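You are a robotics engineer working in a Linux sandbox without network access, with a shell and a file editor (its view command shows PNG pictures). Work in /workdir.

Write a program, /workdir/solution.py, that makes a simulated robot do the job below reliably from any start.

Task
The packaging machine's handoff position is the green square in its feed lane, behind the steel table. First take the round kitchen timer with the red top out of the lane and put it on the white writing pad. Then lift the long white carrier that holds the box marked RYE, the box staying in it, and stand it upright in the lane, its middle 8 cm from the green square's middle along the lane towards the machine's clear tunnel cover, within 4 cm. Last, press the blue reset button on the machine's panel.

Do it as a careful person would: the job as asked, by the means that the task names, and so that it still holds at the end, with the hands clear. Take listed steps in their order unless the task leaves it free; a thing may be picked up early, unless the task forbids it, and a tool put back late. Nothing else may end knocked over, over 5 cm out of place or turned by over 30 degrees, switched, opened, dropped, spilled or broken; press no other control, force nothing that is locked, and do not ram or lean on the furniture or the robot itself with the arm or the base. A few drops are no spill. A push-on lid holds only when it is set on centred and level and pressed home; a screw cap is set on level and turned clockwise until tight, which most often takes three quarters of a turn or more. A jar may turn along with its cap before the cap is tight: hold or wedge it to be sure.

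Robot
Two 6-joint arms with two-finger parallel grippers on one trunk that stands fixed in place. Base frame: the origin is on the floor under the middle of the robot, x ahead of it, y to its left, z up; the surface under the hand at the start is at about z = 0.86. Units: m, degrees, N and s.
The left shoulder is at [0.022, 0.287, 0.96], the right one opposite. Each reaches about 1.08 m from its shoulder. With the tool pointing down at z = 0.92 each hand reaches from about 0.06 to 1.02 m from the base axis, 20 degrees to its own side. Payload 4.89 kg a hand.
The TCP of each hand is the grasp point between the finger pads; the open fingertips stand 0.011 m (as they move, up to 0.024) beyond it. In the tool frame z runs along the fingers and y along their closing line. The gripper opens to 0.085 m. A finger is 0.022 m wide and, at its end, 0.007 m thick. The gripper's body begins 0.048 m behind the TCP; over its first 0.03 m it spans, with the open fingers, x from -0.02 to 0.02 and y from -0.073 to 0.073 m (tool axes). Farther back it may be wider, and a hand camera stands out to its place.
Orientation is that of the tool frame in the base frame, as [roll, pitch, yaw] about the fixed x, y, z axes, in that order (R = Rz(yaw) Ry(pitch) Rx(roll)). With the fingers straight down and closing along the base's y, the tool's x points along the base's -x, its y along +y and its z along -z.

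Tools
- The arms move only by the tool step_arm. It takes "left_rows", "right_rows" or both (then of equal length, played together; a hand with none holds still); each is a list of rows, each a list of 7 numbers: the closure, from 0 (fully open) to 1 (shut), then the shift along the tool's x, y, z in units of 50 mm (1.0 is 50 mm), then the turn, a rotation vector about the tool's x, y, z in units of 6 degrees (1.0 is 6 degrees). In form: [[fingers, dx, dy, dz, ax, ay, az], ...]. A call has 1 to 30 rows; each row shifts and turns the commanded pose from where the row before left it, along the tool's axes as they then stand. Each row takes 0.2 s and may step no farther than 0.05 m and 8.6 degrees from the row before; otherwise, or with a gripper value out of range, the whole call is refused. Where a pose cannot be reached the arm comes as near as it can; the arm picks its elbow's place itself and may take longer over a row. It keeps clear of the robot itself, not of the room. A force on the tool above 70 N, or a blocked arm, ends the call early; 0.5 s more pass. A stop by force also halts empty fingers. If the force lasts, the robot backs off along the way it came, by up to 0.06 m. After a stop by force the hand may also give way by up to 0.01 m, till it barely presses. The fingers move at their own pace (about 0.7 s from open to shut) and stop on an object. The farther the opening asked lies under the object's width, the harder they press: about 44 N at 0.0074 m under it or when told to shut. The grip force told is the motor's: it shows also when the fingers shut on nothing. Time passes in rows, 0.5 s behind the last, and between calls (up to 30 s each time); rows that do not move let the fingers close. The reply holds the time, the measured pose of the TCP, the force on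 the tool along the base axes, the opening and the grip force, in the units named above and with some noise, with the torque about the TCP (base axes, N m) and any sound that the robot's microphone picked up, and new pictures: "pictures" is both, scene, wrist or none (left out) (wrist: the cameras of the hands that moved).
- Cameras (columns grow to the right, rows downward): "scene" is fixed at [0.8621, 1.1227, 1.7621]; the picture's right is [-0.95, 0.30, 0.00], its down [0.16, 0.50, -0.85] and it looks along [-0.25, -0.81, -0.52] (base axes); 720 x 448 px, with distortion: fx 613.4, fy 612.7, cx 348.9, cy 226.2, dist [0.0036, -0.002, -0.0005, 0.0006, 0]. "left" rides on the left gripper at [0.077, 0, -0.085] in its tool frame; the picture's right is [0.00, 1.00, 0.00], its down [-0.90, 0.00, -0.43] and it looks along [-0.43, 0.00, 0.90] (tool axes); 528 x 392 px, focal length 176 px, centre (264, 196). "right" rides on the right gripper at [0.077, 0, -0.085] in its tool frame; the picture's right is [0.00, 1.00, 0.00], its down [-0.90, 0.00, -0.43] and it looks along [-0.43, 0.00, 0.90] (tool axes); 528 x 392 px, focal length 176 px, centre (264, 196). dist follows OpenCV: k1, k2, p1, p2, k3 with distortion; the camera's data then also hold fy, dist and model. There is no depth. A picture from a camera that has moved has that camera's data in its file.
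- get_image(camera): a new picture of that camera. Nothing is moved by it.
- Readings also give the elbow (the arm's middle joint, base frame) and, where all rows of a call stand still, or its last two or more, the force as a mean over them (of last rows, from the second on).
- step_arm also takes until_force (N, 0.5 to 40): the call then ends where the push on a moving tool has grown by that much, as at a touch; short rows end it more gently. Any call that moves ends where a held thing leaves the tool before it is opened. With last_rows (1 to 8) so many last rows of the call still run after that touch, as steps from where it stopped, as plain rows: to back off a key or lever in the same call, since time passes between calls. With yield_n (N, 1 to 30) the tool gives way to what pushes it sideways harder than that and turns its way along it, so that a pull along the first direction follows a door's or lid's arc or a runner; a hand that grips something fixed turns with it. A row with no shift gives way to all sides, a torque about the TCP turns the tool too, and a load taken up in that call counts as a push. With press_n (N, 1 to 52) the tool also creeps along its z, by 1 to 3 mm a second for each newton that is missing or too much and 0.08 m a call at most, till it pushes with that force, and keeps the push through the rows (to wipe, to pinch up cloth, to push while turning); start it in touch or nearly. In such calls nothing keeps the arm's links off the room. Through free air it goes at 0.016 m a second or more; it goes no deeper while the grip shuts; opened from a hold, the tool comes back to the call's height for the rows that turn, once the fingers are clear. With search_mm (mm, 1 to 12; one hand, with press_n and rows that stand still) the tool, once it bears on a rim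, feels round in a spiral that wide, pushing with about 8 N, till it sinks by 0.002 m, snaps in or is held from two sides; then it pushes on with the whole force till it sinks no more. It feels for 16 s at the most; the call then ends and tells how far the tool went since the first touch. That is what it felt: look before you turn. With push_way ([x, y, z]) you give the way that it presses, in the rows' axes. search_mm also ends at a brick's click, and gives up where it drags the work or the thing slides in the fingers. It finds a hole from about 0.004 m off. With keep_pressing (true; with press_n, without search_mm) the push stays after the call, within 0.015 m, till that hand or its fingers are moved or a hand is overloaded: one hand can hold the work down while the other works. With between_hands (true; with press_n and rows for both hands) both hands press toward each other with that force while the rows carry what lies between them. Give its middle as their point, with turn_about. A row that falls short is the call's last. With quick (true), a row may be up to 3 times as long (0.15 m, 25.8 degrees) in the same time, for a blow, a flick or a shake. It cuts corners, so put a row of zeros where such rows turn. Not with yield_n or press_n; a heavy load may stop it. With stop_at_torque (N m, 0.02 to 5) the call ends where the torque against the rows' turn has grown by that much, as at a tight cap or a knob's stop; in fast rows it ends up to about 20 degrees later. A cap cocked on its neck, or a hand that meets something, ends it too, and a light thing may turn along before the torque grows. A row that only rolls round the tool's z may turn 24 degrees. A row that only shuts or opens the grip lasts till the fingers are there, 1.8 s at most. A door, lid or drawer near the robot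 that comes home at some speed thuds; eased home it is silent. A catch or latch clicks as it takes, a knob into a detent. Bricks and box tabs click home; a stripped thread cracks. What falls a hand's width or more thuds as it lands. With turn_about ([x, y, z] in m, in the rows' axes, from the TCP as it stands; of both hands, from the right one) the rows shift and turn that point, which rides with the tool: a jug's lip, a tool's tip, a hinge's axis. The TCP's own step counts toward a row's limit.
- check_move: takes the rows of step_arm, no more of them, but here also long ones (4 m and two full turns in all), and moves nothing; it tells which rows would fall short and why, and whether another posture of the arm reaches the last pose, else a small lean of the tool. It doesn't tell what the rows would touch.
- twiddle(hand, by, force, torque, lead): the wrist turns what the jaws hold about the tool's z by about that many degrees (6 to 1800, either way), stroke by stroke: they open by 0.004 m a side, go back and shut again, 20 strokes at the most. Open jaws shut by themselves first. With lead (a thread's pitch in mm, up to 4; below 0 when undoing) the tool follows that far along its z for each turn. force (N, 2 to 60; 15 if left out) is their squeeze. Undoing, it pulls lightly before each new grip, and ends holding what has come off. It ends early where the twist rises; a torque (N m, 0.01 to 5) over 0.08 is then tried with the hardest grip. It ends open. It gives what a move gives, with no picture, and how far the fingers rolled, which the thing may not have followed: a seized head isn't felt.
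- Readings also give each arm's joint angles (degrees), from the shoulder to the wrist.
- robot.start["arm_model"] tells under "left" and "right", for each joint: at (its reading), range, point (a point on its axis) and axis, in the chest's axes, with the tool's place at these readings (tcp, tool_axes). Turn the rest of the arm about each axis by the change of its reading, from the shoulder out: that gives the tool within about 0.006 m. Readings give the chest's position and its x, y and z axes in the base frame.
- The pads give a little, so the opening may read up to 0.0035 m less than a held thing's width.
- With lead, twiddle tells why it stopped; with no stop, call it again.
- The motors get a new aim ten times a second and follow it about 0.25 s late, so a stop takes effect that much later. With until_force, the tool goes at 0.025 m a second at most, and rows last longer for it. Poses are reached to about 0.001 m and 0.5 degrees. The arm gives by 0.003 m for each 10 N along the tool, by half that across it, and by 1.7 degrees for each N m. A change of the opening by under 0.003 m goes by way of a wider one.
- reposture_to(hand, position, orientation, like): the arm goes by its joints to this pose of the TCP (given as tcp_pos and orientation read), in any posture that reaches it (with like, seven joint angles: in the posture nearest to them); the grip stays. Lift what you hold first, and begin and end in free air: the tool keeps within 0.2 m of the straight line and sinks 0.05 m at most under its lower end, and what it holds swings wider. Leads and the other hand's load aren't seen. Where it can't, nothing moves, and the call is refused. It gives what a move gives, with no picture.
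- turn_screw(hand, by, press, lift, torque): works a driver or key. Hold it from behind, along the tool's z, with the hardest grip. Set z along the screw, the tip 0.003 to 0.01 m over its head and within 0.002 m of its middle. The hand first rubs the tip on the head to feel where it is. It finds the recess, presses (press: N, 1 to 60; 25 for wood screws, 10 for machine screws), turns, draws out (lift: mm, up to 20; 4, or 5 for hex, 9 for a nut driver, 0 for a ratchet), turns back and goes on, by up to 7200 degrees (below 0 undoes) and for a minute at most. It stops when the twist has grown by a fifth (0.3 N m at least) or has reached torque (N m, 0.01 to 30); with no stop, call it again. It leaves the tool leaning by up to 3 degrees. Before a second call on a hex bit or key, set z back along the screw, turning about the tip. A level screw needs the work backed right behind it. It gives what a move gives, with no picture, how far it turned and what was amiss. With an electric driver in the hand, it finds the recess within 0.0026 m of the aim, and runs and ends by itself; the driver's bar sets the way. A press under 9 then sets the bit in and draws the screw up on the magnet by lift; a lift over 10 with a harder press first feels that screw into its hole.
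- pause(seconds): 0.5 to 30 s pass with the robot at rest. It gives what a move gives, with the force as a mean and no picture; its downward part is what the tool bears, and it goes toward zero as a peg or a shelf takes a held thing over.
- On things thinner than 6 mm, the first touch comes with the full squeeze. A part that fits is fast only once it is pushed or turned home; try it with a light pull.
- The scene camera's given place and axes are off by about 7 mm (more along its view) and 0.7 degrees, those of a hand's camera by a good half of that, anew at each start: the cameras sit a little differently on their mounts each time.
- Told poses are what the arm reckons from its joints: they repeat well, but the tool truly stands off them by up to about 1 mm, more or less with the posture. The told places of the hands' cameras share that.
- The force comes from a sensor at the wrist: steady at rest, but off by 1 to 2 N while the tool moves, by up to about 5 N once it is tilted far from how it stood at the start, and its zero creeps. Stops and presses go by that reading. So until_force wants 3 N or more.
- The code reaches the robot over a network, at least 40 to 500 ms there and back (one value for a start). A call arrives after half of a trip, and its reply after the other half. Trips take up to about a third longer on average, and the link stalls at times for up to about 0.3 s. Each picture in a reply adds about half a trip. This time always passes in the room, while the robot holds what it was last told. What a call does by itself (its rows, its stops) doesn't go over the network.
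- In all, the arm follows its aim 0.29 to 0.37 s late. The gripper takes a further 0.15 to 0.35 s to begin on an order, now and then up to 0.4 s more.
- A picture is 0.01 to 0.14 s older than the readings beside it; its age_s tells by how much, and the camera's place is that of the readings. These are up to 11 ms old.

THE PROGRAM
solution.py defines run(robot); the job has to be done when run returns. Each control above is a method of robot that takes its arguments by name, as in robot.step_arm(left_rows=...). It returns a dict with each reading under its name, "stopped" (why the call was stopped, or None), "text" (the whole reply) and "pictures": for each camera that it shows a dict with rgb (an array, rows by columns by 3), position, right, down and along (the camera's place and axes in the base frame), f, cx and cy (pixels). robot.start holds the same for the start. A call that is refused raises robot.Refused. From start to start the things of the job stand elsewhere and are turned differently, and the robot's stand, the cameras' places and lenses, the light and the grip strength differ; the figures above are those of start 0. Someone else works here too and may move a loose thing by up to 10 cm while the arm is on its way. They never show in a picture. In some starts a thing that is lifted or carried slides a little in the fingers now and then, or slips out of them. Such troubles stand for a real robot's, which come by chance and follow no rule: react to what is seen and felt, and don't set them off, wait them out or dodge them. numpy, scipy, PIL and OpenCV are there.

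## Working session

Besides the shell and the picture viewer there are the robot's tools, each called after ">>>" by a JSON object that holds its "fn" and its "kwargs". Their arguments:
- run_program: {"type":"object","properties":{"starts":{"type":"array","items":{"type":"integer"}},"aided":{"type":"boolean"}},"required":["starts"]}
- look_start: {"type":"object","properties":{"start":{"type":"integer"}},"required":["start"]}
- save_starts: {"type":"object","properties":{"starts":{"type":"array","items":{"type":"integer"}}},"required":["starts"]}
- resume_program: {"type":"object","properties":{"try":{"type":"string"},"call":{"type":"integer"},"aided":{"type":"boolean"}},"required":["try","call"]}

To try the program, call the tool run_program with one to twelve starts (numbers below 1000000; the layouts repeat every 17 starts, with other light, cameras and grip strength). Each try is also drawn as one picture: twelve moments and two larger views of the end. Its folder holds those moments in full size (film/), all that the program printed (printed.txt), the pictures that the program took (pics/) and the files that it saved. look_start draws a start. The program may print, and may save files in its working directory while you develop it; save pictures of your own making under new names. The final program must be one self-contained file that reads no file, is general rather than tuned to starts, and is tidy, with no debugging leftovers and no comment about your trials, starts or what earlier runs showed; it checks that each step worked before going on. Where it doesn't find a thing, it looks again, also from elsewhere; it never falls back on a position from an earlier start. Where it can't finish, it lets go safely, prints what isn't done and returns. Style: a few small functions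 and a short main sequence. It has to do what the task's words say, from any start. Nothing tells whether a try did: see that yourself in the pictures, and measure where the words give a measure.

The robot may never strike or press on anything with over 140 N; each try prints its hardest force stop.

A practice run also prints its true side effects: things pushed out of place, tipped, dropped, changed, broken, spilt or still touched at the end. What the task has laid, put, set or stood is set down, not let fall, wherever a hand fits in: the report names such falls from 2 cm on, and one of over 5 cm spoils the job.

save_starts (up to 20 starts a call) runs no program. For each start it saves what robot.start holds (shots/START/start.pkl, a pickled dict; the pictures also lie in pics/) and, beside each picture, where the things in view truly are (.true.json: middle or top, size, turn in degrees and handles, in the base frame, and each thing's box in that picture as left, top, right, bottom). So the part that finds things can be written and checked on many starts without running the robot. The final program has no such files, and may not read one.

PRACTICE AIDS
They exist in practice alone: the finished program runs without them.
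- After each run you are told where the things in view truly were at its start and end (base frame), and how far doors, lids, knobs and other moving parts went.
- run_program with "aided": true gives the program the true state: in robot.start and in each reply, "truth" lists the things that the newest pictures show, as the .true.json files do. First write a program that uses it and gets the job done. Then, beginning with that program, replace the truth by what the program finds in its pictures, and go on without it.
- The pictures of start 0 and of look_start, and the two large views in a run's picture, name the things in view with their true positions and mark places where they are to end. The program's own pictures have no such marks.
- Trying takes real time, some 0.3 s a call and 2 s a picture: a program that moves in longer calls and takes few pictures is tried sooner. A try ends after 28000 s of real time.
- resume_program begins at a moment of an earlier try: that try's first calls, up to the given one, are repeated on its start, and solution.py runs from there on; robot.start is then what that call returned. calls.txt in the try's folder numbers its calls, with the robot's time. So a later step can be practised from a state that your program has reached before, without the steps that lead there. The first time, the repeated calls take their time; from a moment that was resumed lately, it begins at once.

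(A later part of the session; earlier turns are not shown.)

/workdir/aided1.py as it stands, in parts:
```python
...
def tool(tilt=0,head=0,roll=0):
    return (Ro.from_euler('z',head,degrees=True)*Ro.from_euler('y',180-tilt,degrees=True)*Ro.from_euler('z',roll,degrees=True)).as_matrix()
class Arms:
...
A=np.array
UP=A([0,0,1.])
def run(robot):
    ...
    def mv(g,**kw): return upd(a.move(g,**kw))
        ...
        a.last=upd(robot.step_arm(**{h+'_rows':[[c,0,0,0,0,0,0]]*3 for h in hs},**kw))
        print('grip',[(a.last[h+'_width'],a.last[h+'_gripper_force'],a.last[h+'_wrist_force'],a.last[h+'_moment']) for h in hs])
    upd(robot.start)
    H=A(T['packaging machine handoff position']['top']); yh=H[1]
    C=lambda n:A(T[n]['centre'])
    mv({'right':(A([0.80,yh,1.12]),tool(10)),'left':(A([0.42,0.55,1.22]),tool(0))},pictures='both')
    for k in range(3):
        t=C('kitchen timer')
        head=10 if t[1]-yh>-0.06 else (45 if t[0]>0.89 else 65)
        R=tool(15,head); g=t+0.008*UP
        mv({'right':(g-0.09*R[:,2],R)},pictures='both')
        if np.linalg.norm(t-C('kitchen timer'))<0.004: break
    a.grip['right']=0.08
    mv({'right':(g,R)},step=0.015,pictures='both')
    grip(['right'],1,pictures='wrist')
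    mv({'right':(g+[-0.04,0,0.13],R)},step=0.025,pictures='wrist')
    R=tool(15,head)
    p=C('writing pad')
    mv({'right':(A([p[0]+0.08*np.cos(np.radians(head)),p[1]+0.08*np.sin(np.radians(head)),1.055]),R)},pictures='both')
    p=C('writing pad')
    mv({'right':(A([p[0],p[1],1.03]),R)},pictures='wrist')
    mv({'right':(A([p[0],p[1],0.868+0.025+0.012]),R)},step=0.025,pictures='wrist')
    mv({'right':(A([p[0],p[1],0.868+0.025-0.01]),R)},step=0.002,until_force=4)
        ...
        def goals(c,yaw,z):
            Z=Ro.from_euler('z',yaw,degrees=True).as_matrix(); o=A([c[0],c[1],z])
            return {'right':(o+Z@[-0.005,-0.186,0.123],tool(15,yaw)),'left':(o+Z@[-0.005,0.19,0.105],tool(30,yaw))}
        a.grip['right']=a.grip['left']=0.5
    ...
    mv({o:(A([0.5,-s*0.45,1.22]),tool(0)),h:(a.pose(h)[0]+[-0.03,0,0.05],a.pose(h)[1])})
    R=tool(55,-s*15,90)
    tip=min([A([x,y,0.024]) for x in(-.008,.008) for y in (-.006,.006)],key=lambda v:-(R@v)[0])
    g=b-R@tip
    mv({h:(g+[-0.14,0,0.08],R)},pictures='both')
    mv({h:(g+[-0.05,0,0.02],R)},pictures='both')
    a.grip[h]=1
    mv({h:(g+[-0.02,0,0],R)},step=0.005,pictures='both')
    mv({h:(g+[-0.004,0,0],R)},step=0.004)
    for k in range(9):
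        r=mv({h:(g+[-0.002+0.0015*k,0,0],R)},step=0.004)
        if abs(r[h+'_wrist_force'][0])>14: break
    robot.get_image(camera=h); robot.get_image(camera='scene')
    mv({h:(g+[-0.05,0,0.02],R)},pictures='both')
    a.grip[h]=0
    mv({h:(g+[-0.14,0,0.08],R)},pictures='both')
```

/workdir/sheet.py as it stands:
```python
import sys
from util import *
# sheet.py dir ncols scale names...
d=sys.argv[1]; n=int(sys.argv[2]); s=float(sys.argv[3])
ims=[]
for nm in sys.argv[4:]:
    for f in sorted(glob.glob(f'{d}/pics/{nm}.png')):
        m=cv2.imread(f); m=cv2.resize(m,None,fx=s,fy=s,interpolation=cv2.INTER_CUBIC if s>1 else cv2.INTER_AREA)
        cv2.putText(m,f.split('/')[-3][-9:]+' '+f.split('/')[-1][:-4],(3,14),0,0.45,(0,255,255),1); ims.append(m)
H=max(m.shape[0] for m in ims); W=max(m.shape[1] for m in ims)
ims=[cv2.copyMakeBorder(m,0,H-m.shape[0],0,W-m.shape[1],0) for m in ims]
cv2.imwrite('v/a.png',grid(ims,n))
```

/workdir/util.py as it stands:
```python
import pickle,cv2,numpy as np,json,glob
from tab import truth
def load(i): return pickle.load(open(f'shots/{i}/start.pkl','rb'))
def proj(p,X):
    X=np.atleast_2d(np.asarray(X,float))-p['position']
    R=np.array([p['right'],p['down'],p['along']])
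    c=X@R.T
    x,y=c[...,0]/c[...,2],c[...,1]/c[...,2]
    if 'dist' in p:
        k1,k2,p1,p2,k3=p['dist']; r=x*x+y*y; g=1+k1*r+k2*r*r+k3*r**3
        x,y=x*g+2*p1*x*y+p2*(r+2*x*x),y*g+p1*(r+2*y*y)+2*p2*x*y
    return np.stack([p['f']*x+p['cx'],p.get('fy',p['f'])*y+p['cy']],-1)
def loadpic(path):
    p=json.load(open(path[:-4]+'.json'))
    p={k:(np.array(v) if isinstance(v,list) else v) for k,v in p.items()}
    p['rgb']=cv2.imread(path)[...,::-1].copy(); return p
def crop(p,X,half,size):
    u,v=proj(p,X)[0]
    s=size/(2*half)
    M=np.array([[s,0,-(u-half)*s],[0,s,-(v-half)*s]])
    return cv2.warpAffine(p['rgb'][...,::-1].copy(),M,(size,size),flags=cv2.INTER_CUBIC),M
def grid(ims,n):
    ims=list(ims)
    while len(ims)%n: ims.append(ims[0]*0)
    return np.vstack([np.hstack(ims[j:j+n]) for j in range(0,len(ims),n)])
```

```bash
cd /workdir; cut -c1-210 runs/003_start2/printed.txt | head -52
```

```text
3.3 right [ 0.8  -0.32  1.12] err [0.0001 0.0005 0.0001] [-0.1  0.2 -0.1] F [1.3, 0.0, 0.5] M [-0.02, 0.2, -0.02] w 0.0852 0.0 None
3.3 left [0.42 0.55 1.22] err [-0.0007  0.0002  0.0006] [-0.2  0.  -0. ] F [0.4, -0.1, -0.2] M [0.04, 0.05, 0.01] w 0.0852 0.0 None
6.1 right [ 0.8945 -0.4065  1.0119] err [0.0009 0.0002 0.0003] [-0.1 -0.1  0.4] F [0.0, 0.0, 0.8] M [0.0, 0.01, 0.0] w 0.0852 0.1 None
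8.8 right [ 0.911 -0.39   0.925] err [-0.0006 -0.0007  0.0023] [-0.3  0.1 -0.1] F [-0.9, -2.2, 6.2] M [-0.26, 0.38, 0.06] w 0.0784 0.0 None
grip [(0.062, 35.3, [-1.2, -1.5, 5.6], [-0.24, 0.26, 0.02])]
14.3 right [ 0.871 -0.39   1.055] err [ 0.     -0.0007 -0.0023] [ 0.6 -0.  -0.1] F [0.4, -0.1, -1.0] M [0.0, 0.09, 0.02] w 0.062 35.0 None
       kitchen timer [0.872, -0.39, 1.043] -118.0 1 None
       dial [0.872, -0.39, 1.074] None None -0.0
18.8 right [0.3526 0.0026 1.055 ] err [ 0.0005  0.0008 -0.0006] [-0.1 -0.1 -0.2] F [0.1, 0.0, -0.9] M [0.01, 0.05, 0.03] w 0.0616 34.2 None
       kitchen timer [0.353, 0.004, 1.044] -124.0 0 None
       dial [0.353, 0.004, 1.074] None None -0.0
20.7 right [ 0.296 -0.054  1.03 ] err [ 0.0008 -0.0003 -0.0005] [ 0.1 -0.1  0.3] F [0.7, 0.4, -1.0] M [-0.08, 0.16, 0.02] w 0.0616 34.4 None
       kitchen timer [0.297, -0.054, 1.019] -123.0 0 None
       dial [0.297, -0.054, 1.05] None None 0.0
22.8 right [ 0.296 -0.054  0.905] err [-0.0012 -0.0002  0.0003] [-0.   0.  -0.2] F [0.2, -0.2, -0.6] M [0.0, 0.06, 0.04] w 0.0612 33.7 None
       kitchen timer [0.295, -0.053, 0.889] -126.0 0 None
       dial [0.295, -0.053, 0.919] None None 0.1
24.8 right [ 0.296 -0.054  0.883] err [-0.0006  0.0005  0.0188] [-0.   0.  -0.2] F [0.3, -0.1, -0.7] M [0.02, 0.09, 0.03] w 0.0612 33.5 stopped in row 5 (right hand): the force on the tool changed by as much as
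       kitchen timer [0.295, -0.053, 0.885] -126.0 0 None
       dial [0.295, -0.053, 0.916] None None 0.1
      TEXT ["stopped in row 5 (right hand): the force on the tool changed by as much as was asked; the commanded pose now lies on the row's line, as far along as the tool got"]
grip [(0.0852, 0.1, [0.4, 0.3, 1.1], [-0.04, 0.09, 0.0])]
29.1 right [ 0.296 -0.054  1.12 ] err [-0.0001 -0.0003  0.0003] [-0.   0.  -0.2] F [0.7, -0.1, 0.6] M [0.01, 0.15, 0.02] w 0.0852 0.0 None
32.9 right [ 0.612 -0.441  1.15 ] err [ 0.0018  0.001  -0.0006] [-0.   0.2  0.3] F [1.2, -0.2, 0.0] M [0.01, 0.16, 0.0] w 0.0852 0.2 None
37.8 right [ 0.607 -0.437  1.073] err [0.0002 0.0005 0.    ] [ 0.   0.  -0.1] F [1.8, 0.5, -0.1] M [-0.06, 0.23, -0.02] w 0.0424 0.0 None
37.8 left [ 0.607 -0.061  1.055] err [-0.0013  0.0002  0.0003] [-0.2  0.4  0. ] F [-2.0, -0.3, 0.0] M [0.02, -0.28, 0.03] w 0.0428 0.1 None
40.6 right [ 0.607 -0.437  0.983] err [ 0.0004 -0.0003  0.0003] [ 0.1 -0.  -0.1] F [1.4, -0.1, 0.8] M [0.03, 0.25, 0.02] w 0.0424 0.2 None
40.6 left [ 0.607 -0.061  0.965] err [ 0.0011  0.0004 -0.0004] [ 0.  -0.3 -0. ] F [-1.9, -0.1, 0.1] M [0.02, -0.25, 0.02] w 0.0428 0.1 None
grip [(0.008, 35.6, [-2.7, -3.1, -0.1], [-0.03, -0.18, 0.0]), (0.008, 35.4, [2.6, 2.5, 0.7], [0.09, 0.15, -0.01])]
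46.0 right [ 0.607 -0.437  1.073] err [-0.0007  0.0013 -0.0044] [-1.4 -0.   0. ] F [0.9, 6.3, -9.0] M [-0.82, 0.32, -0.06] w 0.008 35.3 None
46.0 left [ 0.607 -0.061  1.055] err [ 0.0006 -0.0009 -0.0009] [-0.8 -0.2  0.2] F [-1.9, -6.6, -1.9] M [-0.47, -0.41, 0.25] w 0.0084 35.5 None
       walled loaf carrier [0.611, -0.252, 1.007] 0.0 2 None
       small rye bread box [0.616, -0.251, 0.998] -90.0 2 None
50.4 right [ 0.873 -0.426  1.073] err [-0.0003  0.0007 -0.0005] [-1.3  0.1  0.1] F [0.2, 7.9, -11.2] M [-1.43, 0.33, 0.06] w 0.0084 35.6 None
50.4 left [ 0.873 -0.05   1.055] err [-0.0002 -0.0015  0.0009] [-0.4 -0.1  0.2] F [-1.0, -7.5, 0.3] M [-0.79, -0.47, 0.32] w 0.0084 35.9 None
       walled loaf carrier [0.877, -0.242, 1.01] 0.0 2 None
       small rye bread box [0.881, -0.241, 1.001] -90.0 2 None
54.6 right [ 0.873 -0.426  1.013] err [0.0008 0.0024 0.0241] [-1.3  0.1  0.4] F [1.0, 0.7, -7.8] M [-0.52, 0.17, 0.01] w 0.008 36.2 stopped in row 14 (left hand): the force on the tool changed by as much as was
54.6 left [ 0.873 -0.05   0.995] err [0.0004 0.0002 0.0281] [-1.  -0.1  0.5] F [-0.9, -1.7, -0.2] M [-0.38, -0.41, 0.19] w 0.008 35.5 stopped in row 14 (left hand): the force on the tool changed by as much as w
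       walled loaf carrier [0.877, -0.24, 0.976] 0.0 2 None
       small rye bread box [0.882, -0.239, 0.967] -90.0 2 None
      TEXT ["stopped in row 14 (left hand): the force on the tool changed by as much as was asked; the commanded pose now lies on the row's line, as far along as the tool got"]
       walled loaf carrier [0.877, -0.239, 0.969] 0.0 0 None
       small rye bread box [0.882, -0.237, 0.96] -90.0 0 None
grip [(0.0428, 0.0, [-1.7, -0.1, -0.1], [0.02, -0.25, 0.03]), (0.0428, 0.1, [1.8, 0.2, 0.0], [-0.02, 0.26, -0.02])]
59.7 right [ 0.8497 -0.426   1.1099] err [ 0.0004 -0.0015  0.0024] [ 1.1  0.1 -0.1] F [2.0, 0.2, 0.4] M [-0.02, 0.29, -0.03] w 0.0428 0.1 None
59.7 left [ 0.828  -0.05    1.0829] err [0.0003 0.0003 0.0002] [-0.1  0.3 -0. ] F [-1.9, -0.3, -0.2] M [0.04, -0.27, 0.04] w 0.0428 0.1 None
64.3 left [0.5  0.45 1.22] err [0.0016 0.0002 0.0017] [-0.2 -0.1 -0.3] F [-0.3, 0.1, 0.4] M [0.01, -0.05, 0.0] w 0.0848 0.0 None
64.3 right [ 0.8201 -0.4275  1.1623] err [0.0001 0.0006 0.0002] [0.  0.  0.1] F [1.7, 0.7, -0.1] M [-0.09, 0.23, -0.05] w 0.0848 0.1 None
67.9 right [ 0.8816 -0.0783  1.1289] err [-0.0003 -0.     -0.0005] [-0.2 -0.1 -0.2] F [4.2, 0.7, 4.4] M [-0.13, 0.83, 0.03] w 0.0848 0.0 None
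69.8 right [ 0.9716 -0.0783  1.0689] err [-0.0003  0.0006  0.0003] [ 0.1 -0.1  0.3] F [3.1, 0.5, 4.5] M [-0.16, 0.78, 0.02] w 0.0848 0.1 None
72.7 right [ 1.0016 -0.0783  1.0489] err [ 0.0003 -0.0009  0.    ] [ 0.1 -0.1 -0.1] F [4.0, 0.4, 5.2] M [-0.14, 0.94, 0.07] w 0.0 28.9 None
```

View /workdir/runs/003_start2/film.png

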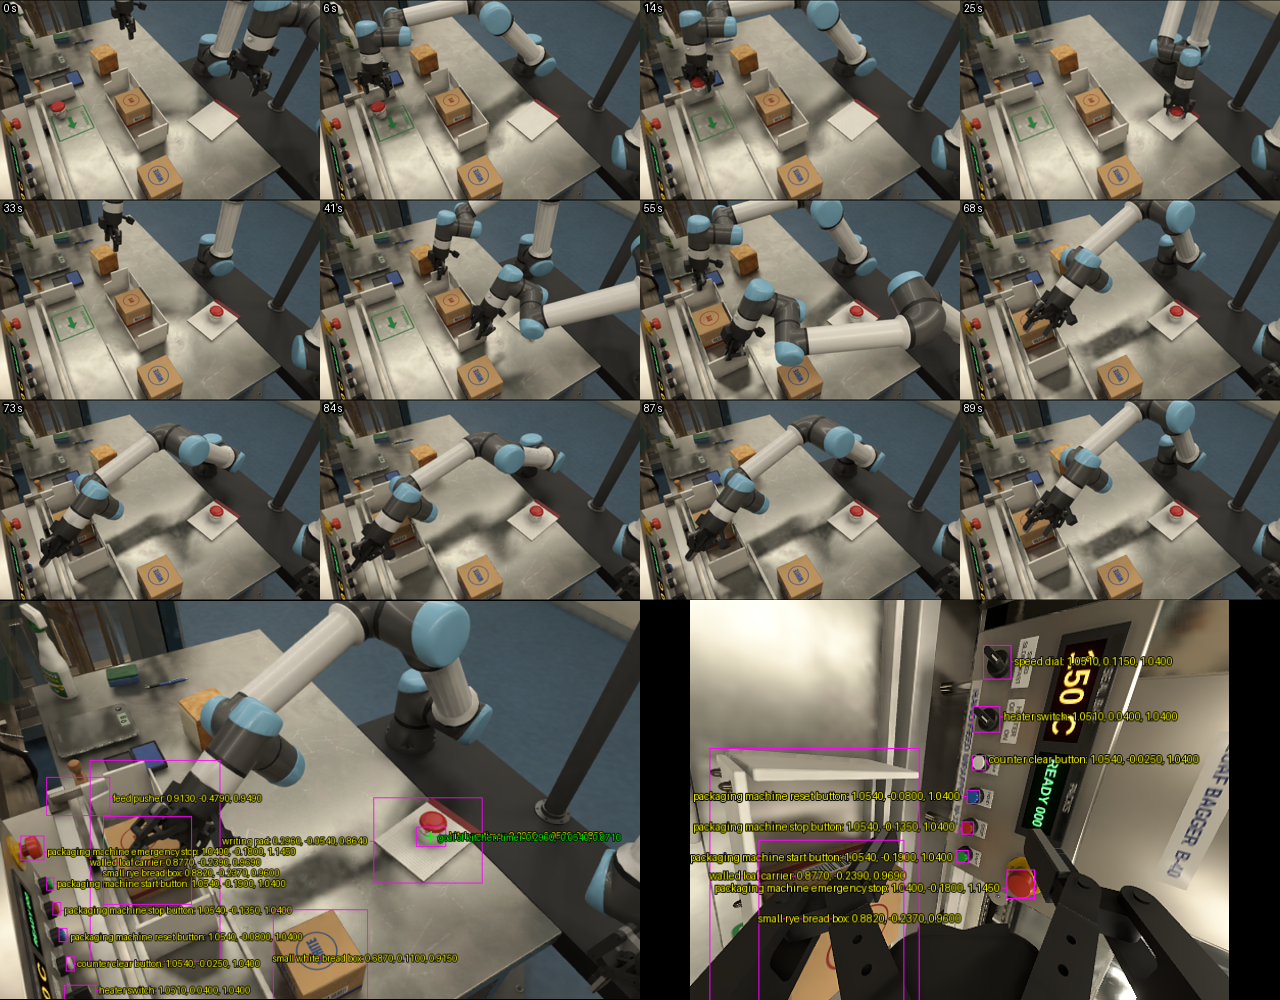

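```bash
cd /workdir; ls runs/003_start2/pics/*.png | xargs -n1 basename | tr '\n' ' '; python3 sheet.py runs/003_start2 3 1 002_right 003_right 004_right 006_right 007_right 008_right 013_left 015_left 016_left
```

```text
000_left.png 000_right.png 000_scene.png 001_left.png 001_right.png 001_scene.png 002_right.png 002_scene.png 003_right.png 003_scene.png 004_right.png 005_right.png 007_right.png 007_scene.png 008_right.png 009_right.png 012_right.png 013_right.png 013_scene.png 014_right.png 014_scene.png 015_left.png 015_right.png 015_scene.png 016_left.png 016_right.png 016_scene.png 017_left.png 017_right.png 018_left.png 018_right.png 018_scene.png 019_left.png 019_right.png 019_scene.png 020_left.png 020_right.png 020_scene.png 022_left.png 022_right.png 022_scene.png 024_right.png 024_scene.png 025_right.png 025_scene.png 026_right.png 026_scene.png 038_right.png 039_scene.png 040_right.png 040_scene.png 041_right.png 041_scene.png 
```

View /workdir/v/a.png

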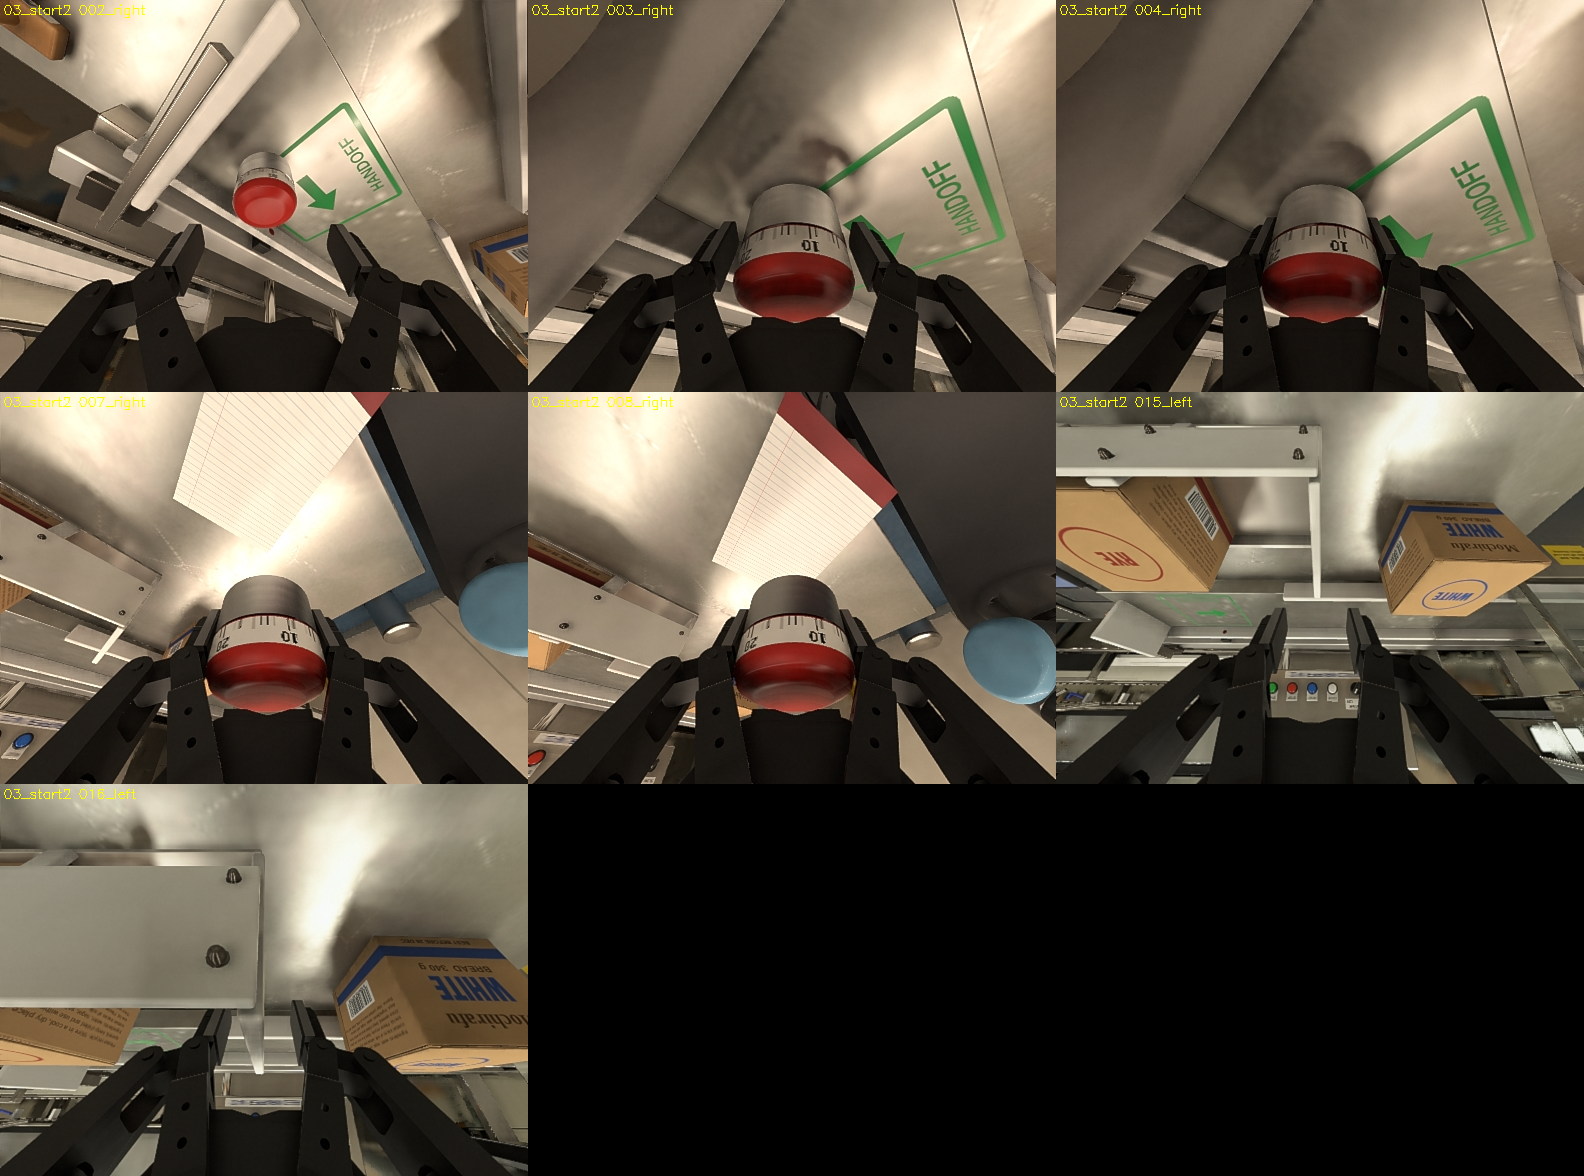

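```bash
cd /workdir; python3 - <<'E'
s=open('aided1.py').read()
s=s.replace("head=10 if t[1]-yh>-0.06 else (45 if t[0]>0.89 else 65)","head=0 if t[1]-yh>-0.06 else (-35 if t[0]>0.89 else -60)")
s=s.replace("g=t+0.008*UP","g=t+0.004*UP")
s=s.replace("[-0.005,-0.186,0.123]","[-0.005,-0.186,0.113]").replace("[-0.005,0.19,0.105]","[-0.005,0.19,0.098]")
s=s.replace("""    R=tool(15,head)
    p=C('writing pad')
    mv({'right':(A([p[0]+0.08*np.cos(np.radians(head)),p[1]+0.08*np.sin(np.radians(head)),1.055]),R)},pictures='both')
    p=C('writing pad')
    mv({'right':(A([p[0],p[1],1.03]),R)},pictures='wrist')
""","""    R=tool(15,20)
    p=C('writing pad')
    mv({'right':(A([p[0],p[1],1.055]),R)},pictures='both')
    p=C('writing pad')
""")
s=s.replace("""    mv({h:(g+[-0.004,0,0],R)},step=0.004)
    for k in range(9):
        r=mv({h:(g+[-0.002+0.0015*k,0,0],R)},step=0.004)
        if abs(r[h+'_wrist_force'][0])>14: break
    robot.get_image(camera=h); robot.get_image(camera='scene')
""","""    mv({h:(g+[0.015,0,0],R)},step=0.0015,until_force=9)
""")
open('solution.py','w').write(s); open('aided1.py','w').write(s)
E
```

```text
(no output)
```

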